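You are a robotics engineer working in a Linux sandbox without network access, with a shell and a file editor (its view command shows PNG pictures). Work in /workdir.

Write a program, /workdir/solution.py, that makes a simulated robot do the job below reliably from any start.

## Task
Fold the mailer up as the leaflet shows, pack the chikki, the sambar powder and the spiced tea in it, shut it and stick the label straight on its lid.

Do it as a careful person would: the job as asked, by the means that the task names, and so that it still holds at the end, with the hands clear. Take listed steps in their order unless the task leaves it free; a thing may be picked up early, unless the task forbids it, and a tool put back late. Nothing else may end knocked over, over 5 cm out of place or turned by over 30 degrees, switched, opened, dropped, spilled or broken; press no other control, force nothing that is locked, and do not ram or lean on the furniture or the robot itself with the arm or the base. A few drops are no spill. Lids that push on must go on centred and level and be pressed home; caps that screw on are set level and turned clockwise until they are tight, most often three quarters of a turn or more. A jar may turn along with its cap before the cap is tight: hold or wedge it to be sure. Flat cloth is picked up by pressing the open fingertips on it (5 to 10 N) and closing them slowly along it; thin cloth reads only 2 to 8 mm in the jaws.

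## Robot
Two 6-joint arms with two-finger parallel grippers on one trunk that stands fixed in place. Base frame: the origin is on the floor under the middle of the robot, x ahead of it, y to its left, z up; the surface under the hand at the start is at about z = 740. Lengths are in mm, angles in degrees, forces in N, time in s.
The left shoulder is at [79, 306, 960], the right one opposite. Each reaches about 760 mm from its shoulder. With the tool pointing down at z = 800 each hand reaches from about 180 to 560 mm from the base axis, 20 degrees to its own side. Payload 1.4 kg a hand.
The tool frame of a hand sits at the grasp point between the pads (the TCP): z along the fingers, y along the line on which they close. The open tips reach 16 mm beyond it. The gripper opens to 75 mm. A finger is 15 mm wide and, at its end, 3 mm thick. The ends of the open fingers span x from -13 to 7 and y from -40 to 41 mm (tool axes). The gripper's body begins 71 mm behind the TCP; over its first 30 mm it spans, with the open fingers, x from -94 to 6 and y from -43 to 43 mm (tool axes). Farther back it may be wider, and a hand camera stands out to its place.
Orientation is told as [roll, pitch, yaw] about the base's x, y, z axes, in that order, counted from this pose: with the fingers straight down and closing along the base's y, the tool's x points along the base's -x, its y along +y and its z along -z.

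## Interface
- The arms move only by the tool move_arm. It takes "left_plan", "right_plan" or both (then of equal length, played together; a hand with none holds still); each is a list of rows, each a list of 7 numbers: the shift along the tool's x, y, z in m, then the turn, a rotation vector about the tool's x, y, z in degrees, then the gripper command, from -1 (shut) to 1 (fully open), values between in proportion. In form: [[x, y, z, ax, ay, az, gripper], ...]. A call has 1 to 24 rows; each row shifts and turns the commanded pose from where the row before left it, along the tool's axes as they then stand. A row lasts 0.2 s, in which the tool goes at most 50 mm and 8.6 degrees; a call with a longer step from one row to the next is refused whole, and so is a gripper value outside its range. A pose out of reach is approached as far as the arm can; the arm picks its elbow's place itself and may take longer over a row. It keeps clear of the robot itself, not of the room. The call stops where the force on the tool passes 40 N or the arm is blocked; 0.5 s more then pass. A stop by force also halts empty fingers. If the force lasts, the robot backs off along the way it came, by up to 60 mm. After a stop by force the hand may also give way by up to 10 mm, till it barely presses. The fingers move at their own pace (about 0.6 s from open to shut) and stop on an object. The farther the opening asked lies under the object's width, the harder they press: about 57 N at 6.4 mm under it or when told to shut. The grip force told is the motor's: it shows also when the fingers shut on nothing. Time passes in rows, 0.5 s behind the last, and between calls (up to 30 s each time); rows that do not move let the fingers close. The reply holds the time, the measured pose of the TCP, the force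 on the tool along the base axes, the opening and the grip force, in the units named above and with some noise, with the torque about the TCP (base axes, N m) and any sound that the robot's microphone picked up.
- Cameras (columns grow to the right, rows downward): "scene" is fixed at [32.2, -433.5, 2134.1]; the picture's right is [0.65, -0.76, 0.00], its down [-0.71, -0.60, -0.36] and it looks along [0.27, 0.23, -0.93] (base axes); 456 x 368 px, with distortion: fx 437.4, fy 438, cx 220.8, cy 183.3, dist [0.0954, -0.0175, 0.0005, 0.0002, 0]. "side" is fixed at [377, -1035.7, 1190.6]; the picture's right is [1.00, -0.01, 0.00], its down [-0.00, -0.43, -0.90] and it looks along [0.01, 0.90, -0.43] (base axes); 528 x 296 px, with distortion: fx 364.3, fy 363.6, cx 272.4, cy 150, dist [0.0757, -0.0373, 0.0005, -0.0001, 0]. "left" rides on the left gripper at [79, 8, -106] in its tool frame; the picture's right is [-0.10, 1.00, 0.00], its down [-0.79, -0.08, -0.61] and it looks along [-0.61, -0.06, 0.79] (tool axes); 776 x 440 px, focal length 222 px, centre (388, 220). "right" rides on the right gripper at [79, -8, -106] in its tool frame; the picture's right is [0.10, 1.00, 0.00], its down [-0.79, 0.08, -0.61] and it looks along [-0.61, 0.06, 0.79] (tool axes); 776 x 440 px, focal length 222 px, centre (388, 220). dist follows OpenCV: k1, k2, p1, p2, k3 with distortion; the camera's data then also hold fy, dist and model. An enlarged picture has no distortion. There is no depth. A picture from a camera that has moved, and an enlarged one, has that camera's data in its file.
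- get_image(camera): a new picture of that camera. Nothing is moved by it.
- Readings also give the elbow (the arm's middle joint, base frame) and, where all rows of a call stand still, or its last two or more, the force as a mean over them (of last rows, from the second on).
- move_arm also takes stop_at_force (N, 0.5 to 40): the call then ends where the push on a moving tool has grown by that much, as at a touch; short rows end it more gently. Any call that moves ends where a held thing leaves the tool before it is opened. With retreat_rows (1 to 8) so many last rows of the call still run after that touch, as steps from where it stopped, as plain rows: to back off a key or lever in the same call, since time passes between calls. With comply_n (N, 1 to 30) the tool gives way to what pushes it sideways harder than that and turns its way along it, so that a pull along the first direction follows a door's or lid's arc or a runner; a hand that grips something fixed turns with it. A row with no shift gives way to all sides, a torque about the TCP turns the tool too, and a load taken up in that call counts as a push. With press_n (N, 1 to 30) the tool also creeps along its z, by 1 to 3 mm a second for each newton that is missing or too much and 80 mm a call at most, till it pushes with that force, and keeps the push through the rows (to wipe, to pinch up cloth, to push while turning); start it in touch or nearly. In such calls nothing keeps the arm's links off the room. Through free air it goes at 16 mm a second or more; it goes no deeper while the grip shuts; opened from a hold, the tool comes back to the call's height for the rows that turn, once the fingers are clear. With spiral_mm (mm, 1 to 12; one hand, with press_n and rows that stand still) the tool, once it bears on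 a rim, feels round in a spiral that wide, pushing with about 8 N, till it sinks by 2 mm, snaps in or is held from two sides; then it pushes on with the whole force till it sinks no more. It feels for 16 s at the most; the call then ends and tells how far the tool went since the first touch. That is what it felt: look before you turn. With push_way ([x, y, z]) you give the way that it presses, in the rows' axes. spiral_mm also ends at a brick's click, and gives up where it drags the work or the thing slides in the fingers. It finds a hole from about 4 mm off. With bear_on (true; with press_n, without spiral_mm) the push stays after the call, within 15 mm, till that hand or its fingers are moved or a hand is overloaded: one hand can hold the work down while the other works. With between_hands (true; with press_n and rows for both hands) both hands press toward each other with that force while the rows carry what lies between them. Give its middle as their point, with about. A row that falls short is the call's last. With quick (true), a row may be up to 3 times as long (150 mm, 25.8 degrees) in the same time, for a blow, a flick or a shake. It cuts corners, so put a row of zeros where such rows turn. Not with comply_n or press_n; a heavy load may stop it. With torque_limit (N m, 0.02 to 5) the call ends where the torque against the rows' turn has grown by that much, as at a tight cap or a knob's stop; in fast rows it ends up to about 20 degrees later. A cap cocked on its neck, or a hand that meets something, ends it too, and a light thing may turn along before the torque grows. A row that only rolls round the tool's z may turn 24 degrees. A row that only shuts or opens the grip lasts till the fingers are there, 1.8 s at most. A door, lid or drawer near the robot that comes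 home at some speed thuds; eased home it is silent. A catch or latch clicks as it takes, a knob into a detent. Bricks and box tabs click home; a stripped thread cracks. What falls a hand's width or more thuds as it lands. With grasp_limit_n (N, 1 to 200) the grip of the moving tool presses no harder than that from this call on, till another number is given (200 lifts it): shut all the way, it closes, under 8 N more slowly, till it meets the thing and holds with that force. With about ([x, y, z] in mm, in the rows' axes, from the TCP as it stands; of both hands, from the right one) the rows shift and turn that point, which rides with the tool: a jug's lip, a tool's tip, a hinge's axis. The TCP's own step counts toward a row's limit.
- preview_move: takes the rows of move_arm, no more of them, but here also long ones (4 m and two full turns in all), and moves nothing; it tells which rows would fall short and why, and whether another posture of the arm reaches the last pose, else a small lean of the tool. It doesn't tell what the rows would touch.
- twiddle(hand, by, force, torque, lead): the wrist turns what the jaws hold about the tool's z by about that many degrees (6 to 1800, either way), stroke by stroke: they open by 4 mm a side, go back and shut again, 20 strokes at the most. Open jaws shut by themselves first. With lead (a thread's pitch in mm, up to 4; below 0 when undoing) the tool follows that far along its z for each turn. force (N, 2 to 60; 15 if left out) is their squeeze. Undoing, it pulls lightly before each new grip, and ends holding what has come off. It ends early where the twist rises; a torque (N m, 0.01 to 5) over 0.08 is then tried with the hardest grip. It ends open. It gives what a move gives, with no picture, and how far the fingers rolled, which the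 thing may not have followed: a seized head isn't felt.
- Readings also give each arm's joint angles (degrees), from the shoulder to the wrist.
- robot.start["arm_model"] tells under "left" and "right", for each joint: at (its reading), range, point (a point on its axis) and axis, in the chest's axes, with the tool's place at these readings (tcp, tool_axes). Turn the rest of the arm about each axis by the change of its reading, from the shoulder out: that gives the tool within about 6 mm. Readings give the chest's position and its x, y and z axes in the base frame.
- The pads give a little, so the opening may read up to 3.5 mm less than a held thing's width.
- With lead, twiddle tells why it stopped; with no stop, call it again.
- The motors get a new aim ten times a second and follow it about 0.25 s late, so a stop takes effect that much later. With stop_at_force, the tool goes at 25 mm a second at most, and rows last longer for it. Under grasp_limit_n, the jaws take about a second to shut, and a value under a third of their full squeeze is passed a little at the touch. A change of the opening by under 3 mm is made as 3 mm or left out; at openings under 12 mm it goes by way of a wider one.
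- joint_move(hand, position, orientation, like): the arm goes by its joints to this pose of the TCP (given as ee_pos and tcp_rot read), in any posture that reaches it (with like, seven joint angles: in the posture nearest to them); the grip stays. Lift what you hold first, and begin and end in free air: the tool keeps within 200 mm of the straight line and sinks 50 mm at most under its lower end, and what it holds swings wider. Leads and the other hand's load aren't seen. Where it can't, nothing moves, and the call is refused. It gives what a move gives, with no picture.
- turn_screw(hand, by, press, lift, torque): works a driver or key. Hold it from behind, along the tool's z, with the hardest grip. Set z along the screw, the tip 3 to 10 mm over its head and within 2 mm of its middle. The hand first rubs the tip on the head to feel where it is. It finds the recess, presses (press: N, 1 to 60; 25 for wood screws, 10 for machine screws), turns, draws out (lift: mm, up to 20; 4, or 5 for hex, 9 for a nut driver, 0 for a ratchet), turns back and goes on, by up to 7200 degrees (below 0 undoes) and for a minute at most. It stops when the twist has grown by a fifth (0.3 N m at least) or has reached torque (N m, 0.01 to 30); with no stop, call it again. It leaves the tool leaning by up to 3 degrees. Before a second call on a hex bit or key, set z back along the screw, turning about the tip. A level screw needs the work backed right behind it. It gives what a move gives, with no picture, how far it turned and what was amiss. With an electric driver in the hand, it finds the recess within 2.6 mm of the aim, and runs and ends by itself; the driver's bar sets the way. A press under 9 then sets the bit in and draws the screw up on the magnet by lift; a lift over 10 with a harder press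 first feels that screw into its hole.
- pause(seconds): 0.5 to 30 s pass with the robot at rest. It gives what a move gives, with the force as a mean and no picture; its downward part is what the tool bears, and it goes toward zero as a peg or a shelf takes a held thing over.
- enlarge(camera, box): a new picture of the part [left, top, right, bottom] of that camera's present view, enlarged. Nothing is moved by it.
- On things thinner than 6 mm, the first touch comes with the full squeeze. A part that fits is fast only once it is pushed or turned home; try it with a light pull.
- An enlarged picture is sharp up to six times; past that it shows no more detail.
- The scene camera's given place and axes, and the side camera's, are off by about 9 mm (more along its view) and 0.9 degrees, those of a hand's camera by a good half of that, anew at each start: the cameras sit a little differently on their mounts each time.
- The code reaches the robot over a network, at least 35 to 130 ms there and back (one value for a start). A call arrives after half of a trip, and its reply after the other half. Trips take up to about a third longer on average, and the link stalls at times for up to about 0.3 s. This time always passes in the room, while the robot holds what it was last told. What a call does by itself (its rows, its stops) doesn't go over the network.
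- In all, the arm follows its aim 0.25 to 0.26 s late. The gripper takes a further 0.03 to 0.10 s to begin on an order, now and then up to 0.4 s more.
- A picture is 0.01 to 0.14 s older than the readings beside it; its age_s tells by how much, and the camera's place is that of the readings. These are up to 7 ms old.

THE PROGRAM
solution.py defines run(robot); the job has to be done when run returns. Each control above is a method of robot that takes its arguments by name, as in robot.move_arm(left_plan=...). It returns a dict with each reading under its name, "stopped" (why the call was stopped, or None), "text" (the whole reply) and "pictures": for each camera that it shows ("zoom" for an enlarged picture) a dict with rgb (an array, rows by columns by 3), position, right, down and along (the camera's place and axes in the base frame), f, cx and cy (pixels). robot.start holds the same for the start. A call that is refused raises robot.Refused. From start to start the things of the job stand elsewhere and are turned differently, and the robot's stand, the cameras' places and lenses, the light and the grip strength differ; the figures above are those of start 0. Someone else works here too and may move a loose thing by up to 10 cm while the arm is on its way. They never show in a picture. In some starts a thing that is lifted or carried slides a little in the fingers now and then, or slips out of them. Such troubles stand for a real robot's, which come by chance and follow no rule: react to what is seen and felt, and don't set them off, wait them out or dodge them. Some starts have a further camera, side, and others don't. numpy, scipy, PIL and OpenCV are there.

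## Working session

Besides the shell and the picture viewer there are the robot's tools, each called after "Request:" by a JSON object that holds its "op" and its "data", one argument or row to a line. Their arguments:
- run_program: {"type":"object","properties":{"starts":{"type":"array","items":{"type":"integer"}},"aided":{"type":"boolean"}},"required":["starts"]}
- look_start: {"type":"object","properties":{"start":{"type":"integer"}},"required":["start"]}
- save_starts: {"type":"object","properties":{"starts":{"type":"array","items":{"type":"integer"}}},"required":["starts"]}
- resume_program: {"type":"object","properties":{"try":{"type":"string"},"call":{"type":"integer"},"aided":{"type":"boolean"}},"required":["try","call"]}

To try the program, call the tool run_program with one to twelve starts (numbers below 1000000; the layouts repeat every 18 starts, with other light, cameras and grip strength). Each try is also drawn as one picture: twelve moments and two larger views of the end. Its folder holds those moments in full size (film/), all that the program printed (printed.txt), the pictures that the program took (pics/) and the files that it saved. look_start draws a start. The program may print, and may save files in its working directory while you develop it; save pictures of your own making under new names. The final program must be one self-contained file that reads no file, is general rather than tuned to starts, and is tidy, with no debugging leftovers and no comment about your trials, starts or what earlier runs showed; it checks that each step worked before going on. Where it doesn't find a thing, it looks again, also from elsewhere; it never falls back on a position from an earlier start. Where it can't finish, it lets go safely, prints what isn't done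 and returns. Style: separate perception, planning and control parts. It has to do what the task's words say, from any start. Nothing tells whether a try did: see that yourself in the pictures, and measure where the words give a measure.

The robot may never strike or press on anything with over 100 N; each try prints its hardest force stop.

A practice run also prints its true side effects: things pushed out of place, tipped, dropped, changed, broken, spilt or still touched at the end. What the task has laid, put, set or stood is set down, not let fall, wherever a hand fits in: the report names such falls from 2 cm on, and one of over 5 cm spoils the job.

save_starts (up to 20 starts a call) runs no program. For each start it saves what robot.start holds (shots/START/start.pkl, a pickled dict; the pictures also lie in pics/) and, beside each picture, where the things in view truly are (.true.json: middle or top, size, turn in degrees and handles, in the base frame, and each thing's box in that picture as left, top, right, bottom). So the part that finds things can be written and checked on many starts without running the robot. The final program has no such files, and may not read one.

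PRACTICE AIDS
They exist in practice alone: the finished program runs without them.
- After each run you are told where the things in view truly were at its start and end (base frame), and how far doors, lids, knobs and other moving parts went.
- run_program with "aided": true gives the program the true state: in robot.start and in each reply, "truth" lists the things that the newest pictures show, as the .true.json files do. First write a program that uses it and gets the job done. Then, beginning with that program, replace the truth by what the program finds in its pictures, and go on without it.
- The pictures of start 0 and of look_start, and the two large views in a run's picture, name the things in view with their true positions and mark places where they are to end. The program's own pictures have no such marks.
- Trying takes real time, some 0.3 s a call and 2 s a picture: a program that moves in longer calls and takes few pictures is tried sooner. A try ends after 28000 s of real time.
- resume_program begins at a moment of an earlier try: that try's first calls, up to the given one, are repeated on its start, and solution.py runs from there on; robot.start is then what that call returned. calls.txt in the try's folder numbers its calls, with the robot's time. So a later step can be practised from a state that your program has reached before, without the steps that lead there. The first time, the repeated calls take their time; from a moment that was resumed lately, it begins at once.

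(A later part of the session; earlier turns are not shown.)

```bash
cd /workdir && cat parts/36_things* parts/40_room*
```

```text
# ============================================================================
# Perception: the other things on the table
# ============================================================================

CARTONS = {"sambar powder": vec(85, 48, 22), "chikki": vec(90, 42, 18), "spiced tea": vec(70, 48, 22)}
FEEDER, LABEL = vec(120, 118, 75), vec(60, 90, 0)
LABEL_ON_FEEDER = pose((0, -38, 75))
CORNERS = np.array(list(itertools.product((-0.5, 0.5), (-0.5, 0.5), (0, 1))))
FACES = np.array([(0, 2, 3, 1), (4, 5, 7, 6), (0, 1, 5, 4), (2, 6, 7, 3), (0, 4, 6, 2), (1, 3, 7, 5)])


def flat_poses(places):
    """Poses of rows of x, y and yaw."""
    x, y, yaw = np.moveaxis(np.asarray(places, float), -1, 0)
    result = np.tile(np.eye(4), x.shape + (1, 1))
    result[..., 0, :], result[..., 1, :] = (np.stack(row, -1) for row in (
        (cosd(yaw), -sind(yaw), 0 * x, x), (sind(yaw), cosd(yaw), 0 * x, y)))
    return result


class Colours:
    """For each pixel of a view, from 0 to 1: how much it looks like each kind of thing."""

    def __init__(self, view, camera):
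        self.view, self.camera = view, camera
        self.relative = (view.rgb + 3) / np.float32(view.table + 3)
        red, green = np.moveaxis(tint(view.rgb) - tint(view.table), -1, 0)
        light = self.relative.mean(-1)
        self.like = {
            "sambar powder": step(red, 0.6, 0.95) * step(green, 0.75, 0.5),
            "chikki": step(green, 0.7, 1.1) * step(red, 0.85, 0.65) * step(red, -0.05, 0.1),
            "spiced tea": step(red, -0.2, -0.45) * step(green, -0.1, 0.1),
            "feeder": step(light, 0.7, 0.5) * step(green, -0.08, -0.2),
            "table": step(np.hypot(red, green), 0.16, 0.09) * step(light, 0.35, 0.5) * step(light, 1.55, 1.35),
            "card": view.cardness(view.rgb) * step(light, 0.35, 0.5),
            "paper": step(self.relative.min(-1), 1.15, 1.4)}
        self.open = np.pad(view.robot_depth[2:-2, 2:-2] > 1000, 2)

    def at(self, points, image):
        """An image's values where these points of the base frame show; 0 where they don't."""
        seen = apply(inverse(self.camera), points)
        return self.view.at(self.view.project(seen), np.float32(image)) * self.view.shows(seen)

    def evidence(self, name):
        """Pixels speak for a thing by its colour, and against it where the table or the card shows."""
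        return self.like[name] - (1 - self.like[name]) * np.maximum(self.like["table"], self.like["card"])

    def whiteness(self, frame):
        """Evidence for the label, judged by the lightest part of where it is believed to be."""
        light = self.relative.min(-1)
        white = np.percentile(self.at(apply(frame, LABEL * np.mgrid[-8:9, -8:9, :1].T / 16), light), 85)
        return 2 * step(light / max(white, 0.8), 0.6, 0.85) - 1


class Outline:
    """Sums up the evidence in one picture within the outline of a box that is carried by the pose sought."""

    PARTS = (np.arange(20)[:, None] + 0.5) / 20

    def __init__(self, colours, evidence, size, offset=np.eye(4)):
        self.view, self.camera, self.corners = colours.view, colours.camera, apply(offset, CORNERS * size)
        self.sums = np.cumsum(np.float32(evidence * colours.open), 1)

    def cover(self, frames):
        """For each pose: the evidence within the outline, summed along its rim, and the outline's area."""
        seen = inverse(self.camera) @ frames
        corners = self.corners @ np.swapaxes(seen[:, :3, :3], 1, 2) + seen[:, None, :3, 3]
        faces = self.view.project(corners)[:, FACES] - (0.5, 0)
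        sides = np.roll(faces, -1, 2) - faces
        rims = self.view.at(faces[..., None, :] + sides[..., None, :] * self.PARTS, self.sums).mean(-1)
        areas = dot(faces[..., 0] + sides[..., 0] / 2, sides[..., 1])
        facing = (areas > 0) & (corners[..., 2] > 20).all(-1, keepdims=True)
        return dot(dot(rims, sides[..., 1]), facing), dot(areas, facing)


def fit_outlines(outlines, frame, shift, turn):
    """The pose, near this one and in its plane, that covers most evidence; and its share of the best outline."""
    chance, middle, spread = np.random.default_rng(0), np.zeros((1, 3)), vec(shift, shift, turn)
    for _ in range(9):
        tries = np.vstack([middle, np.repeat(middle, 150 // len(middle), 0) + spread * chance.normal(size=(150, 3))])
        scores = sum(outline.cover(frame @ flat_poses(tries))[0] for outline in outlines)
        middle, spread = tries[np.argsort(-scores)[:5]], spread * 0.55
    found = frame @ flat_poses(middle[:1])
    return found[0], max(total[0] / (area[0] + 30) for total, area in (each.cover(found) for each in outlines))


class Ground:
    """A map of the table top from several views."""

    CELL = 6
    GRID = np.mgrid[60:960:CELL, -750:750:CELL].transpose(1, 2, 0).astype(float)

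    def __init__(self, sights, level):
        """sights: the Colours of each view."""
        self.sights, self.level = sights, level
        seen = np.max([self.map(each, each.like["table"] + each.like["card"]) for each in sights], 0)
        top = cv2.medianBlur(np.uint8(seen > 0.4), 5)
        self.top = cv2.morphologyEx(top, cv2.MORPH_CLOSE, np.ones((27, 27)), borderValue=0)
        self.depth = cv2.distanceTransform(np.pad(self.top, 1), cv2.DIST_L2, 5)[1:-1, 1:-1] * self.CELL

    def map(self, sight, image, height=0):
        return sight.at(np.insert(self.GRID, 2, self.level + height, -1), image)

    def inside(self, points):
        """How far within the table's edge these points lie."""
        cell = ((points[..., :2] - self.GRID[0, 0]) / self.CELL + 0.5).clip(0, vec(*self.top.shape) - 1).astype(int)
        return self.depth[cell[..., 0], cell[..., 1]]

    def spot(self, sights, name, height, width, near=None):
        """The place on the table that shows most of a thing's colour."""
        seen = sum(self.map(each, each.like[name], height) for each in sights) * (self.depth > 0)
        if near is not None:
            seen *= np.linalg.norm(self.GRID - near[:2], axis=-1) < 170
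        seen = cv2.GaussianBlur(seen, (0, 0), width / 3 / self.CELL)
        return pose((*self.GRID[np.unravel_index(seen.argmax(), seen.shape)], self.level))

    def carton(self, sights, name, near=None, height=0):
        """A carton, lying flat or on its side, and how well it shows."""
        start = shifted(self.spot(sights, name, height + 18, 50, near), EZ * height)
        found = []
        for size, doubt in ((CARTONS[name], 0), (CARTONS[name][[0, 2, 1]], 0.1)):
            outlines = [Outline(each, each.evidence(name), size) for each in sights]
            frame, share = fit_outlines(outlines, start, 8, 60)
            total = sum(outline.cover(frame[None])[0][0] for outline in outlines)
            found.append((total * (1 - doubt), Block(frame, size), share))
        return max(found, key=lambda each: each[0])[1:]

    def feeder(self, sights, near=None):
        """The feeder's pose, with the label's free end toward its -y, and how well it shows."""
        outlines = [Outline(each, each.evidence("feeder"), FEEDER) for each in sights]
        frame, share = fit_outlines(outlines, self.spot(sights, "feeder", 30, 130, near), 20, 40)
        labels = [Outline(each, 2 * each.like["paper"] - 1, LABEL, LABEL_ON_FEEDER) for each in sights]
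        turns = frame @ flat_poses([(0, 0, yaw) for yaw in (0, 90, 180, 270)])
        frame = turns[sum(label.cover(turns)[0] for label in labels).argmax()]
        return fit_outlines(outlines + labels, frame, 4, 3)[0], share

    def leaflet(self, feeder):
        """The room that the leaflet takes up, leaning back from its foot; None if it isn't near."""
        white = np.max([self.map(each, each.like["paper"]) for each in self.sights], 0) > 0.5
        white &= (self.GRID[..., 0] > 480) & ~cv2.erode(self.top, np.ones((7, 7))).astype(bool)
        count, parts, stats, _ = cv2.connectedComponentsWithStats(np.uint8(white))
        points = self.GRID[np.isin(parts, 1 + np.flatnonzero(stats[1:, 4] > 150))]
        points = points[(np.linalg.norm(points - feeder[:2, 3], axis=1) > 130) & (np.abs(points[:, 1]) < 600)]
        if len(points) < 100:
            return None
        feet = []
        for yaw in range(-40, 41, 2):
            local = points @ rot(EZ * yaw)[:2, :2]
            foot = local[local[:, 0] < np.percentile(local[:, 0], 0.5) + 15]
            feet.append((len(foot), yaw, foot[:, 0].min(), foot[:, 1].min(), foot[:, 1].max()))
        _, yaw, x, low, high = max(feet)
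        foot = pose(rotation=rot(EZ * yaw)) @ pose((x, (low + high) / 2, self.level), rot(EY * 20))
        return Block(foot @ pose((60, 0, 0)), (120, high - low + 20, 320))


def find_fingertips(views, expected):
    """Where the open fingers end in a hand's pictures: they alone are dark in all of them."""
    light = np.max([view.rgb[..., 0] / view.table[0] for view in views], 0)
    found = []
    for x, y in np.int32(expected):
        patch = cv2.resize(light[y - 25:y + 25, x - 30:x + 30], None, fx=4, fy=4)
        dark = np.uint8(patch < 0.6 * np.percentile(patch[-40:], 15) + 0.4 * np.percentile(patch[:60], 30))
        _, parts, stats, _ = cv2.connectedComponentsWithStats(dark)
        rows, columns = np.nonzero(parts == 1 + stats[1:, 4].argmax())
        tip = vec(columns[rows < rows.min() + 3].mean() + 0.5, rows.min())
        found.append(vec(x - 30, y - 25) + tip / 4 - 0.5)
    return np.array(found)

# ============================================================================
# Planning: free room and routes through it
# ============================================================================

def outline_maps():
    """For each panel, how far each point of the flat blank's plane lies outside it."""
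    coarse = BLANK.map[2::4, 2::4]
    return np.array([cv2.distanceTransform(np.pad(np.uint8(coarse != index), 60, constant_values=1), cv2.DIST_L2, 5)
                     for index in range(len(NAMES))])


OUTLINE_MAPS = outline_maps()


class Block:
    """An upright box that stands on the table."""

    def __init__(self, frame, size):
        """frame: at the middle of its foot."""
        self.frame, self.size = frame, np.array(size, float)

    def distance(self, points):
        local = apply(inverse(self.frame), points) - EZ * self.size[2] / 2
        beyond = np.abs(local) - self.size / 2
        return np.linalg.norm(np.maximum(beyond, 0), axis=-1) + np.minimum(beyond.max(-1), 0)


ROBOT_BODY = [Block(pose((0, 0, 0)), (290, 800, 870)), Block(pose((0, 0, 0)), (90, 90, 2000))]


class Room:
    """What an arm must keep clear of."""

    def __init__(self, frame, angles, blocks=(), other_arm=None, touched=()):
        self.table, self.blocks, self.other_arm = frame[2, 3], list(blocks), other_arm
        self.frames, self.touched = frame @ all_placed(angles), touched

    def distances(self, points):
        """For each obstacle, how far the points lie from it."""
        found = {"table": points[..., 2] - self.table}
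        for name, frame, outside in zip(NAMES, self.frames, OUTLINE_MAPS):
            flat = apply(inverse(frame), points)
            cell = (flat[..., :2] - BLANK.CORNER + 60).clip(0, vec(*outside.shape[::-1]) - 1).astype(int)
            found[name] = np.hypot(outside[cell[..., 1], cell[..., 0]], flat[..., 2] - CARD / 2) - CARD / 2
        found["robot"] = np.minimum(*(block.distance(points) for block in ROBOT_BODY)) - 10
        found["robot"][..., -4:] = 1000
        for index, block in enumerate(self.blocks):
            found["thing", index] = block.distance(points)
        if self.other_arm is not None:
            found["other arm"] = arm_distance(points, self.other_arm) - 5
        return found

    def gap(self, balls):
        return min((distance - RADII).min() for name, distance in self.distances(balls).items()
                   if name not in self.touched)

    def eases(self, balls, working):
        """For each obstacle, the room left as a share of what is wanted, which grows away from the fingertips.

        So many mm of the fingers' ends may meet what is to be touched.
        """
        back = np.r_[16 - HAND_BALLS[:, 2], np.full(len(RADII) - len(HAND_BALLS), 200)]
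        wanted = 6 + np.minimum(0.2 * back, 16)
        return {name: ((distance - RADII + 3) / wanted)[..., back > (working if name in self.touched else 0)].min(-1)
                for name, distance in self.distances(balls).items()}


def make_stances(tilts):
    """Rotations of the tool, spread evenly over these tilts from straight down."""
    return np.array([rot(vec(cosd(way), sind(way), 0) * tilt) @ rot(EZ * roll) @ FINGERS_DOWN for tilt in tilts
                     for way in np.linspace(0, 360, 1 + int(27 * sind(tilt)), endpoint=False)
                     for roll in range(0, 360, 15)])


STANCES = make_stances((0, 12, 24, 36, 48, 60))


def rate_stances(errors, aim, rotations, room, working):
    """The postures for an aim with each of these rotations, and their ease: 1 is ample, under 0.25 may brush."""
    q, margin = errors.reading_for(pose(aim.place - rotations @ aim.on, rotations))
    ease, near = margin / 14, margin > 2
    if near.any():
        ease[near] = np.min([ease[near], *room.eases(arm_balls(errors, q[near], aim.gap), working).values()], 0)
    return q, ease - 5 * ~near


def choose_stances(errors, steps):
    """For steps of (aim, rotations, room, working): the aims turned so that the arm has most room and turns least."""
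    layers, total, last = [], None, None
    for aim, rotations, room, working in steps:
        q, ease = rate_stances(errors, aim, rotations, room, working)
        index = np.arange(len(q))
        cost = 30 * np.maximum(1 - ease, 0) ** 2 + 0.5 * (1 + rotations[index, 2, 2]) + 0.3 * (q[:, 5] / 100) ** 2
        kept = np.argsort(cost)[:400]
        index, q, ease, cost, before = index[kept], q[kept], ease[kept], cost[kept], None
        if total is not None:
            turns = (((q[:, None] - last) / 30) ** 2).sum(-1)
            ways = total + turns + turns ** 2
            before, cost = ways.argmin(1), cost + ways.min(1)
        total, last = cost, q
        layers.append((aim, rotations[index], ease, before))
    aims, least, best = [], np.inf, total.argmin()
    for aim, rotations, ease, before in layers[::-1]:
        aims.insert(0, aim.but(rotation=rotations[best]))
        least, best = min(least, ease[best]), before is not None and before[best]
    return aims, least


def joint_way(postures, step):
    """The way through some postures, without the first, cut into steps."""
    way = []
    for a, b in zip(postures, postures[1:]):
        count = 1 + int((np.abs(b - a) * (1.5, 1.5, 1.5, 1, 1, 0.7)).max() / step)
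        way += [a + (b - a) * (i + 1) / count for i in range(count)]
    return way


def route(room, errors, start, goal, gap, load=None, wanted=22):
    """Postures that lead from one to another with room to spare, or with the most that was found; and that room."""
    def tightest(postures, floor):
        least = wanted
        way = joint_way(postures, 3.5)
        for index in np.argsort((np.arange(len(way)) * 0.618) % 1):
            balls = arm_balls(errors, way[index], gap)
            allowed = min(max(np.linalg.norm(balls - end, axis=1).mean(), 0) * 0.25 + spare
                          for end, spare in zip(ends, spares))
            least = min(least, room_at(way[index], balls) + max(wanted - allowed, 0))
            if least <= floor:
                break
        return least

    def room_at(q, balls):
        if load is None:
            return room.gap(balls)
        return min(room.gap(balls), *(far.min() - 5 for far in room.distances(apply(errors.true_tcp(q), load)).values()))

    def raised(q, back, up):
        tcp = errors.true_tcp(q)
        posture, margin = errors.reading_for(shifted(tcp, EZ * up - tcp[:3, 2] * back))
        return posture if margin > 0 else q

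    ends = [arm_balls(errors, q, gap) for q in (start, goal)]
    spares = [room_at(q, end) - 1 for q, end in zip((start, goal), ends)]
    chance, limits = np.random.default_rng(0), errors.linkage.LIMITS
    ways = [[]] + [[raised(start, a, b), raised(goal, a, b)] for a, b in
                   ((40, 0), (0, 40), (50, 50), (100, 0), (0, 110), (80, 110), (0, 200))]
    for _ in range(150):
        first, last = (raised(q, chance.uniform(0, 110), chance.uniform(0, 120)) for q in (start, goal))
        middle = (first + last) / 2 + chance.normal(size=6) * (20, 15, 15, 25, 25, 25)
        ways.append([first, middle.clip(limits[:, 0] + 5, limits[:, 1] - 5), last])
    best, most = [], -np.inf
    for way in ways:
        least = tightest([start] + way + [goal], most)
        if least > most:
            best, most = way, least
        if most >= wanted - 3:
            break
    return best + [goal], most
```

```bash
cd /workdir && cat parts/50_control* dev/h.py dev/off.py dev/t12.py build.sh
```

```text
# ============================================================================
# Control
# ============================================================================

class Aim:
    """Where a point of the hand is to be, how the tool is turned, how far it is open and how it pushes there."""

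    def __init__(self, place, rotation, gap=0.0, on=(0, 0, 16), push=(0, 0, 0)):
        self.on, self.gap, self.push = np.array(on, float), float(gap), np.array(push, float)
        self.place, self.rotation = np.array(place, float), rotation

    @property
    def tcp(self):
        return pose(self.place - self.rotation @ self.on, self.rotation)

    def but(self, **changes):
        return Aim(**{**vars(self), **changes})

    def moved(self, shift):
        return self.but(place=self.place + shift)

    def into(self, frame):
        """This aim, given in a frame, in the frame's parent."""
        turn = frame[:3, :3]
        return self.but(place=apply(frame, self.place), rotation=turn @ self.rotation, push=turn @ self.push)

    def toward(self, goal, part):
        start = apply(self.tcp, goal.on)
        return Aim(start + (goal.place - start) * part,
                   self.rotation @ rot(turn_of(self.rotation.T @ goal.rotation) * part),
                   self.gap + (goal.gap - self.gap) * part, goal.on, self.push + (goal.push - self.push) * part)


def spaced(start, aims, step, turn):
    """The way through some aims, cut into rows of at most this step and turn."""
    rows = []
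    for goal in aims:
        change = difference(start.tcp, goal.tcp)
        count = max(np.linalg.norm(change[:3]) / step, np.linalg.norm(change[3:]) / turn,
                    np.linalg.norm(goal.push - start.push) / 2.5, abs(goal.gap - start.gap) / max(step, 8), 0.1)
        count = int(np.ceil(count))
        rows += [start.toward(goal, (i + 1) / count) for i in range(count)]
        start = goal
    return rows


class Hand:
    """One arm: what it reads, what it was told, and where its fingers truly are."""

    FRICTION = vec(0.15, 0.4, 0.35, 0.2, 0.22, 0.15)  # how far each joint trails its command
    STIFFNESS = vec(80, 80, 80, 11, 11, 11) * 1000 * np.pi / 180  # N mm a degree

    def __init__(self, name, start):
        self.name, self.sign = name, 1 if name == "left" else -1
        self.linkage = Linkage(start["arm_model"][name], np.array(start["chest position"]))
        self.read(start)
        self.errors = Errors(self.linkage, inverse(self.reading) @ camera_pose(start["pictures"][name]))
        self.restart(self.gap)

    def read(self, reply):
        self.reading = read_pose(reply[self.name + "_ee_pos"], reply[self.name + "_tcp_rot"])
        self.q = self.linkage.solve(self.reading)[0]
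        self.force = np.array(reply[self.name + "_wrist_force"])
        self.gap = reply[self.name + "_finger_gap"]

    def restart(self, gap):
        """Takes the measured pose as the commanded one."""
        tcp = self.tcp
        self.aim = Aim(tcp[:3, 3], tcp[:3, :3], gap, (0, 0, 0))
        self.command, self.aim_q, self.lead, self.behind = self.reading, self.q, np.zeros(6), False

    def rebase(self):
        """Puts the aim where the standing command truly leads, after the errors have been estimated anew."""
        tcp = self.errors.true_tcp(self.aim_q)
        self.aim = self.aim.but(place=apply(tcp, self.aim.on), rotation=tcp[:3, :3])

    @property
    def tcp(self):
        return self.errors.true_tcp(self.q)

    def camera(self):
        return self.tcp @ self.errors.true_mount()

    def balls(self):
        return arm_balls(self.errors, self.q, self.gap)

    def margin(self, aim):
        return self.errors.reading_for(aim.tcp)[1]

    def row(self, aim):
        """The row that reaches an aim: each joint leads by its friction and by its share of the push."""
        q, _ = self.errors.reading_for(aim.tcp)
        self.lead = np.clip(self.lead + 3 * (q - self.aim_q), -self.FRICTION, self.FRICTION)
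        _, points, axes = self.linkage.chain(q)
        strain = np.cross(axes, aim.place - points) @ aim.push / self.STIFFNESS
        limits = self.linkage.LIMITS
        command = self.linkage.forward(np.clip(q + self.lead + strain, limits[:, 0] + 0.7, limits[:, 1] - 0.7))
        step = difference(self.command, command)
        excess = max(np.linalg.norm(step[:3]) / 49, np.linalg.norm(step[3:]) / 8.4, 1)
        step, self.behind = step / excess, excess > 1
        self.command, self.aim, self.aim_q = self.command @ nudge(step), aim, q
        return [*(step[:3] / 1000).tolist(), *step[3:].tolist(), float(np.clip(aim.gap / 37.5 - 1, -1, 1))]


class Motion:
    """Moves the hands along ways given as aims in the base frame."""

    def __init__(self, robot):
        self.robot = robot
        self.left, self.right = Hand("left", robot.start), Hand("right", robot.start)
        self.hands = (self.left, self.right)

    def take(self, reply):
        for hand in self.hands:
            hand.read(reply)
        self.reply = reply
        return reply

    def play(self, ways, **options):
        """Plays rows for one hand or both; tells why it stopped, if it did."""
        length = max(len(way) for way in ways.values())
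        for first in range(0, length, 24):
            plans = {}
            for hand, way in ways.items():
                rows = (way + [way[-1]] * length)[first:min(length, first + 24)]
                plans[hand.name + "_plan"] = [hand.row(aim) for aim in rows]
            reply = self.take(self.robot.move_arm(**plans, **options))
            if reply["stopped"] or "now the measured one" in reply["text"]:
                for hand in self.hands if reply["stopped"] else ways:
                    hand.restart(hand.aim.gap)
                return reply["stopped"] or "a pose was out of reach"
        if any(hand.behind for hand in ways):
            return self.play({hand: [hand.aim] * 3 for hand in ways}, **options)
        return None

    def go(self, hand, aims, step=35, turn=6, **options):
        return self.play({hand: spaced(hand.aim, aims, step, turn)}, **options)

    def travel(self, hand, postures, aim):
        """Goes through these postures by the joints, so that the wrist never meets its stops, and ends at an aim."""
        frames = [hand.errors.true_tcp(q) for q in joint_way([hand.aim_q] + postures, 10)[:-1]]
        gaps = np.interp(np.linspace(0, 1, len(frames)), (0.3, 0.7), (hand.aim.gap, aim.gap))
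        way = [Aim(frame[:3, 3], frame[:3, :3], gap, (0, 0, 0)) for frame, gap in zip(frames, gaps)]
        return self.go(hand, way + [aim], 45, 8)

    def resync(self, hand):
        """Makes the commanded pose known exactly; the hand must be in free air."""
        self.take(self.robot.joint_move(hand=hand.name, position=hand.command[:3, 3].tolist(),
                                        orientation=[float(a) for a in told_angles(hand.command)]))


import pickle
np.set_printoptions(precision=1,suppress=True,linewidth=200)
LOGF=open('log.txt','w')
def P(*a): print(*a,file=LOGF,flush=True)
def tool(z,y):
    z=unit(np.array(z,float)); y=np.array(y,float); y=unit(y-z*(y@z)); return np.stack([cross(y,z),y,z],1)
def stance(cam,lean=0,pitch=0):
    '''cam: heading (deg, mailer frame) the camera stands toward; lean: hand body toward +X; pitch: fingers point toward +Y'''
    return rot(EX*pitch)@rot(EY*lean)@rot(EZ*(cam-180))@FINGERS_DOWN
TNAMES={'mailer front wall':'front','mailer back wall':'back','mailer lid':'lid','mailer tuck flap':'flap'}
for s_,w_ in ((1,'right'),(-1,'left')):
    TNAMES.update({f'mailer {w_} front ear':('front ear',s_),f'mailer {w_} back ear':('back ear',s_),f'mailer {w_} outer wall':('outer',s_),f'mailer {w_} wall top':('top',s_),f'mailer {w_} inner wall':('inner',s_),f'mailer {w_} lid wing':('wing',s_),f'mailer {w_} wing':('wing',s_)})
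def short(k): return k if isinstance(k,str) else ''.join(w[0] for w in k[0].split())+'+-'[k[1]<0]
class Count:
    def __init__(s,robot,n): s.r,s.n,s.start,s.Refused=robot,n,robot.start,robot.Refused
    def __getattr__(s,k):
        def f(**a):
            s.n+=1; r=getattr(s.r,k)(**a); s.last=r; upd(r); return r
        return f
TANG={}; ANG={}; M=np.eye(4); TRUE={}; BLOCKS=[]; DATA=[]; SHOTS=[0]
def upd(r):
    for t in r.get('truth',[]):
        TRUE[t['name']]=t
        if t['name'] in TNAMES and 'now' in t: TANG[TNAMES[t['name']]]=t['now']
def fix(): M[:]=B.frame; ANG.update(B.angles)
def tr():
    t=TRUE.get('mailer'); seen=[TNAMES.get(x['name']) for x in RB.last.get('truth',[])]
    return ('T%s y%s t%s '%([int(c) for c in t['centre']],t['yaw'],t['tilt']) if t else '')+' '.join('%s=%d'%(short(k),round(v)) for k,v in TANG.items() if abs(v)>1.5 and k in seen and k not in EXTRA.get('mute',()))
def est(): return 'E%s '%B.values[:4]+' '.join('%s=%d'%(short(k),round(v)) for k,v in B.angles.items() if abs(v)>1.5 and k not in EXTRA.get('mute',()))
def show(h,tag=''):
    Mi=inverse(M); a=h.aim; P('#%d'%RB.n,tag,h.name[0],'aim',apply(Mi,a.place),'is',apply(Mi@h.tcp,a.on),'F',h.force@M[:3,:3],'o%.0f'%np.linalg.norm(other(h).force),'g%.1f/%.0f'%(h.gap,m.reply[h.name+'_grip_force']),(m.reply['stopped'] or '')[:90],*[l[:200] for l in m.reply['text'].split('\n') if any(w in l for w in ('sound','hear','short','clear','reach'))],tr())
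def other(h): return R if h is L else L
def room(h,ang=None,touched=(),arm=True): return Room(M,ang or ANG,BLOCKS,other(h).balls() if arm else None,touched)
def balls(h,a): return arm_balls(h.errors,h.errors.reading_for(a.into(M).tcp)[0],a.gap)
def score(h,a,ang=None,touched=(),working=28,arm=True):
    d=room(h,ang,touched,arm).eases(balls(h,a),working); d['reach']=h.margin(a.into(M))/14; n=min(d,key=d.get); return '%.2f%s'%(d[n],short(n))
def plan(h,steps,arm=True,tag=''):
    """steps: (aim, rotations, angle changes, touched, working) in the mailer frame"""
    aims,least=choose_stances(h.errors,[(a.into(M),M[:3,:3]@r,room(h,{**ANG,**an},t,arm),w) for a,r,an,t,w in steps])
    aims=[a.into(inverse(M)) for a in aims]
    P('plan',tag,h.name[0],'%.2f'%least,*['%s(%s)'%(score(h,a,{**ANG,**st[2]},st[3],st[4],arm),desc(a.rotation)) for a,st in zip(aims,steps)])
    return aims
def desc(r): return 't%d>%d c%d'%(round(np.degrees(np.arccos(np.clip(-r[2,2],-1,1)))),round(heading(-r[:,2])),round(heading(r[:,0])))
def go(h,*aims,tag=None,ok=False,**k):
    lo=min(h.margin(a.into(M)) for a in aims); g=min(arm_gap(balls(h,a),other(h).balls()) for a in aims)
    if g<12: P('  arms gap',round(g))
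    if g<-5: raise Halt('arms')
    why=m.go(h,[a.into(M) for a in aims],**k)
    if tag is not None or why or lo<4: show(h,str(tag)+('' if lo>4 else ' MARGIN %d'%lo))
    if why: P('   TEXT',m.reply['stopped'],'|',' '.join(l for l in m.reply['text'].split('\n') if ':' not in l or 'heard' in l)[:300])
    if why and not ok: raise Halt(why)
    return why
class Halt(Exception): pass
def park(h,z=130,x=230,y=-10):
    s=-h.sign; swing(h,Aim((s*x,y,z),stance(90-90*s,s*15),h.aim.gap),keep=True)
def run(robot):
    try: main(robot)
    except Halt as e: P('HALT',e)
    except Exception:
        import traceback; P(traceback.format_exc()[-900:])
    pickle.dump(DATA,open('data.pkl','wb'))
def both(la,ra,step=20,turn=5,tag=None,**k):
    lw,rw=[],[]; l0,r0=L.aim,R.aim
    for a,b in zip(la,ra):
        a,b=a.into(M),b.into(M); n=max(len(spaced(l0,[a],step,turn)),len(spaced(r0,[b],step,turn)))
        lw+=[l0.toward(a,(i+1)/n) for i in range(n)]; rw+=[r0.toward(b,(i+1)/n) for i in range(n)]; l0,r0=a,b
    why=m.play({L:lw,R:rw},**k)
    if tag is not None or why: show(L,tag); show(R,tag)
    return why
def swing(h,a,touched=(),keep=False,load=None):
    q,mar=h.errors.reading_for(a.into(M).tcp)
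    if mar<3: P('swing margin',h.name,round(mar),q)
    o=other(h)
    if arm_gap(balls(h,a),o.balls())<40 and not o.aim.push.any() and not keep: park(o)
    way,least=route(room(h,touched=touched),h.errors,h.aim_q,q,a.gap,load)
    if least<15: P('  route room',round(least),len(way),score(h,a,working=0))
    why=m.travel(h,way,a.into(M))
    if why: show(h,'swing'); raise Halt(why)
    d=difference(h.reading,h.command)
    if np.linalg.norm(d[:3])>9 or np.linalg.norm(d[3:])>4: P('  DESYNC',h.name,d); m.resync(h)
def here(h): return h.aim.into(inverse(M))
def wait(s,tag=None):
    m.take(RB.pause(seconds=s))
    if tag is not None: P('#%d'%RB.n,tag,tr())
def pic(c): RB.get_image(camera=c); P('#%d'%RB.n,'pic',c,tr())
def zoom(c,p,half=60):
    if c in('left','right'): C=(L if c=='left' else R).camera(); f,cx,cy=222,388,220
    else: p0=START['pictures'][c]; C=camera_pose(p0); f,cx,cy=p0['f'],p0['cx'],p0['cy']
    d=apply(inverse(C)@M,p); u,v=cx+f*d[0]/d[2],cy+f*d[1]/d[2]
    return RB.enlarge(camera=c,box=[int(u-half),int(v-half*.6),int(u+half),int(v+half*.6)])
def view_of0(h,picture):
    view=View(picture); C=inverse(h.camera())
    for o in m.hands: view.hide(apply(C,o.balls()),RADII)
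    return view
def draw(view,sk,txt=''):
    im=np.clip(view.rgb,0,255).astype(np.uint8).copy(); mt=sk.matches()
    for p,q in zip(sk.pixels,mt): cv2.circle(im,(int(p[0]*4),int(p[1]*4)),4,(0,255,0) if q>.4 else (255,0,0),-1,shift=2)
    cv2.putText(im,txt,(5,430),0,0.6,(255,255,0),2); return im
def fit_best(h,view):
    base=B.values.copy(),B.covariance.copy(); best=None; rng=np.random.default_rng(0); local=B.part[h.errors][h.errors.LOCAL]
    for attempt in range(8):
        B.values[:],B.covariance=base[0],base[1].copy()
        if attempt: B.loosen(5,1.5,[1]+[6]*16); B.covariance[local,local]+=np.r_[[0.5]*3,[2]*3]**2
        f=Fit(B,view,h.errors,h.camera); f.learn_card()
        if attempt>1: B.values[:]+=0.6*f.across@np.linalg.solve(np.linalg.cholesky(f.slopes@f.across+1e-6*np.eye(len(f.slopes))).T,rng.normal(size=len(f.slopes)))
        f.refine(1 if attempt<2 else 0.6,14 if attempt else 8); q,n=f.quality(); q-=0.12*(attempt>0)
        if best is None or q>best[0]: best=q,n,attempt,f,B.values.copy(),B.covariance.copy()
        if best[0]>(0.68 if attempt==0 else 0.55) or n<30: break
    q,n,attempt,f,B.values[:],B.covariance=best
    return f,(q,n,attempt),base
def look(h,tag='',scans={},quiet=False,need=0.38):
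    picture=RB.get_image(camera=h.name)['pictures'][h.name]
    h.q=h.linkage.solve(camera_pose(picture)@inverse(h.errors.mount))[0]
    DATA.append(dict(n=RB.n,cam=h.name,pic=picture,reply={k:v for k,v in m.reply.items() if k!='pictures'},truth=dict(TRUE),ang=dict(TANG),state=state(),command=h.command))
    B.new_posture(h.errors,h.q); B.loosen(0.3,0.1,[0.2]+[1.2]*16); view=view_of(h,picture); t0=apply(inverse(B.frame)@h.tcp,(0,0,16))
    for name,c in scans.items():
        f=Fit(B,view,h.errors,h.camera); f.learn_card(); a,sc=f.scan(name,c); B.expect(name,a,4)
    f,q,base=fit_best(h,view); cv2.imwrite('look_%03d.png'%RB.n,draw(view,f.sketch(),'%d %s %s %.2f'%(RB.n,h.name,tag,q[0]))[...,::-1])
    if q[0]>need: f.accept()
    else: B.values[:],B.covariance=base
    for o in m.hands: o.rebase()
    fix()
    if not quiet or q[0]<0.7: P('#%d'%RB.n,'look',tag,h.name[0],'q%.2f/%d/%d'%q,'d',apply(inverse(B.frame)@h.tcp,(0,0,16))-t0,est(),tr())
    if q[0]<=need and q[1]>60: raise Halt('lost')
    return q[0]
def state(): return dict(values=B.values.copy(),cov=B.covariance.copy(),postures=[h.errors.posture for h in m.hands],true=dict(TRUE),hands=[(h.command,h.aim_q,h.lead,vars(h.aim)) for h in m.hands],extra=dict(EXTRA))
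EXTRA={}
def done(tag=''):
    S={k:v for k,v in START.items() if k not in('pictures','truth','text')}; S['pictures']={k:{a:b for a,b in v.items() if a!='rgb'} for k,v in START['pictures'].items()}; pickle.dump((RB.n,state(),S),open('state_%d.pkl'%RB.n,'wb')); P('== #%d %s'%(RB.n,tag),est())
def setup(start):
    global m,L,R,B
    m=Motion(type('S',(),{'start':start})); L,R=m.hands; B=Belief([L.errors,R.errors])
def restore(st):
    B.values[:]=st['values']; B.covariance[:]=st['cov']; L.errors.posture,R.errors.posture=st['postures']; TRUE.update(st['true']); fix(); blocks()
def blocks():
    BLOCKS[:]=[Block(pose((*t['centre'][:2],740),rot(EZ*t['yaw'])),t['size']) for n,t in TRUE.items() if n in('chikki','sambar powder','spiced tea','label feeder')]
def begin(robot,free=True):
    global RB,START
    n=0
    if 'STATE' in globals():
        import base64; n,st,START=pickle.loads(base64.b64decode(STATE))
    else: START=robot.start
    RB=Count(robot,n); RB.last=robot.start; setup(START); m.robot=RB; upd(robot.start); blocks()
    m.take(robot.start if 'left_ee_pos' in robot.start else RB.pause(seconds=0.5))
    if n: restore(st)
    for h in m.hands: h.restart(h.gap if h.gap>1 else 0)
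    if n and 'hands' in st:
        EXTRA.update(st['extra'])
        for h,x in zip(m.hands,st['hands']): h.command,h.aim_q,h.lead=x[:3]; h.aim=Aim(**x[3])
    elif n and free:
        for h in m.hands: m.resync(h)
def survey():
    B.assume([0,1,3],[400,40,-90],[300,300,90]); fix()
    ways={h:spaced(h.aim,[Aim((310,h.sign*150,990),FINGERS_DOWN,75)],40,6) for h in m.hands}; m.play(ways)
    for h in m.hands:
        p=RB.get_image(camera=h.name)['pictures'][h.name]; view=view_of(h,p); B.new_posture(h.errors,h.q)
        g=np.mgrid[300:600:8,-450:450:8,740:741].reshape(3,-1).T; seen=apply(inverse(h.camera()),g); c=view.at(view.project(seen[view.shows(seen)]))
        t=tint(c)@unit(TINT_OVER_TABLE); table=np.median(c[(t>np.percentile(t,10))&(t<np.percentile(t,45))],0); view.card=table*np.exp([0.3,0.08,-0.11])
        if h is L:
            x=Fit(B,view,h.errors,h.camera).locate(np.arange(-180,180,4),350); B.assume([0,1,3],x,[30,30,5]); P('located',x)
            v0=B.values.copy(); f=Fit(B,view,h.errors,h.camera); f.learn_card(); f.refine(0.4,10)
        else:
            f=Fit(B,view,h.errors,h.camera); f.learn_card(); f.refine(1,12)
        q=f.quality(); P('survey',q,est(),tr()); f.accept(); cv2.imwrite('look_%03d.png'%RB.n,draw(view,f.sketch())[...,::-1])
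        DATA.append(dict(n=RB.n,cam=h.name,pic=p,reply={k:v for k,v in m.reply.items() if k!='pictures'},truth=dict(TRUE),ang=dict(TANG),state=state(),command=h.command))
    for h in m.hands: h.rebase()
    fix(); blocks()
def fingertips(h):
    view=View(RB.enlarge(camera=h.name,box=[283,136,493,255])['pictures']['zoom'])
    tips=np.array([(5.7,s*(h.gap/2+2),16) for s in (-1,1)]); red=view.rgb[...,0]
    pred=lambda:view.project(apply(inverse(h.errors.true_mount()),tips)).ravel()
    dark=red<0.55*np.median(red[:100])+0.45*np.percentile(red[-30:],20); n,lab=cv2.connectedComponents(np.uint8(dark)); seen=[]
    for p in pred().reshape(2,2):
        row=lab[-5]; xs=np.flatnonzero(row); x=xs[np.abs(xs-p[0]-np.sign(p[0]-388)*60).argmin()]
        ys,xs=np.nonzero(lab==row[x]); seen+=[xs[ys<ys.min()+3].mean(),ys.min()-0.5]
    P('tips',h.name,np.array(seen)-pred()); B.observe(pred,np.array(seen),1.5,B.part[h.errors][16:22]); h.rebase()
def calibrate():
    for h in m.hands:
        m.go(other(h),[Aim((300,-h.sign*380,950),FINGERS_DOWN,75)]); Z=rot(EZ*-B.values[3])
        swing(h,Aim((0,20,45),Z@FINGERS_DOWN,75)); look(h); fingertips(h)
        for p,r in (((0,0,70),rot(EX*-h.sign*25)@rot(EZ*-h.sign*90)),((0,0,70),rot(EY*-25)@rot(EX*h.sign*15)@rot(EZ*-h.sign*30))):
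            swing(h,Aim(p,Z@r@FINGERS_DOWN,75)); look(h)
import glob,os,sys,time,json
os.chdir('/workdir/viz')
for f in sorted(glob.glob('/workdir/parts/*.py'))+['/workdir/dev/h.py']: exec(open(f).read())
from PIL import Image
START=pickle.load(open('/workdir/shots/10/start.pkl','rb')); setup(START)
def at(x,y,yaw): B.values[[0,1,3]]=x,y,yaw; fix()
def mg(h,a): return round(h.margin(a.into(M)))
def qq(h,a): return h.errors.reading_for(a.into(M).tcp)[0].round()
def loadpic(f):
    p=json.load(open(f[:-4]+'.json')); p['rgb']=np.array(Image.open(f).convert('RGB')); return p
def sheet(ims,cols=2,w=900):
    ims=[cv2.resize(i,(w,w*440//776),interpolation=cv2.INTER_AREA) for i in ims]; ims+=[ims[0]*0]*(-len(ims)%cols)
    Image.fromarray(np.vstack([np.hstack(ims[i:i+cols]) for i in range(0,len(ims),cols)])).save('/workdir/viz/m.png')
def load_run(r):
    global START
    s=int(r.split('start')[1]); D=pickle.load(open(f'/workdir/runs/{r}/data.pkl','rb')); return s,D
def use(d,st=None):
    st=st or d['state']; B.values[:]=st['values']; B.covariance[:]=st['cov']; L.errors.posture,R.errors.posture=st['postures']; fix()
    for h in m.hands: h.read(d['reply'])
    h=L if d['cam']=='left' else R; h.q=h.linkage.solve(camera_pose(d['pic'])@inverse(h.errors.mount))[0]; return h
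def view_of(h,picture):
    view=view_of0(h,picture)
    if not hasattr(h,'table'):
        g=np.mgrid[300:600:8,-450:450:8,740:741].reshape(3,-1).T; seen=apply(inverse(h.camera()),g); view.learn_table(view.at(view.project(seen[view.shows(seen)]))); h.table=view.table
    view.table=h.table; view.card=h.table*CARD_OVER_TABLE; return view
exec(open('/workdir/dev/off.py').read())
ims=[]; tips=[]
def err(F,t,per=180): return '%4.0f %4.0f %4.0f'%(*(F[:2,3]-t['centre'][:2]-(M[:2,3]-T['mailer']['centre'][:2])),wrap(heading(F[:,0])-t['yaw'],per))
for s in (0,1,2,3,4,5,6,7,8,9,11,12):
    _,D=load_run(f'081_start{s}'); setup(pickle.load(open(f'/workdir/shots/{s}/start.pkl','rb'))); S=[]; T=D[3]['truth']; t0=time.time()
    for d in D[:4]:
        h=use(d,D[3]['state']); S.append(Colours(view_of(h,d['pic']),h.camera()))
    G=Ground(S,M[2,3]); o=[]; blocks=[]
    for n in CARTONS: b,q=G.carton(S,n); o.append('%s q%.2f h%d |'%(err(b.frame,T[n]),q,b.size[2])); blocks.append(b)
    F,q=G.feeder(S); o.append('%s q%.2f'%(err(F@LABEL_ON_FEEDER,T['label'],360),q)); blocks+=[Block(F,FEEDER),G.leaflet(F)]
    print(s,*o,'%.1fs'%(time.time()-t0))
    im=np.dstack([G.map(S[0],S[0].view.rgb[...,c]) for c in range(3)])
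    for k in S[1:]: im=np.maximum(im,np.dstack([G.map(k,k.view.rgb[...,c]) for c in range(3)]))
    im[G.top==0]*=(0.9,0.5,0.9); im=cv2.resize(np.uint8(im),None,fx=2,fy=2)
    for b in blocks:
        if b: cv2.polylines(im,[np.int32((apply(b.frame,CORNERS[[0,2,6,4]]*b.size)[:,:2]-G.GRID[0,0])/3)[:,::-1]],True,(0,0,255))
    ims.append(im[::-1,::-1])
    for h in m.hands:
        V=[view_of(use(d,D[3]['state']),d['pic']) for d in D[:10] if d['cam']==h.name]
        e=V[0].project(apply(inverse(h.errors.mount),[(5.7,k*39.5,16) for k in (-1,1)])); f=find_fingertips(V,e); tips.append((s,len(V),*(f-e).ravel()))
print(np.array(tips).reshape(-1,12))
Image.fromarray(np.vstack([np.hstack(ims[i:i+4]) for i in range(0,len(ims),4)])).save('/workdir/viz/m.png')
#!/bin/bash
# usage: build.sh [extra files appended]
cd /workdir; cat parts/*.py "$@" > solution.py; python3 -c "import ast;ast.parse(open('solution.py').read())"
```

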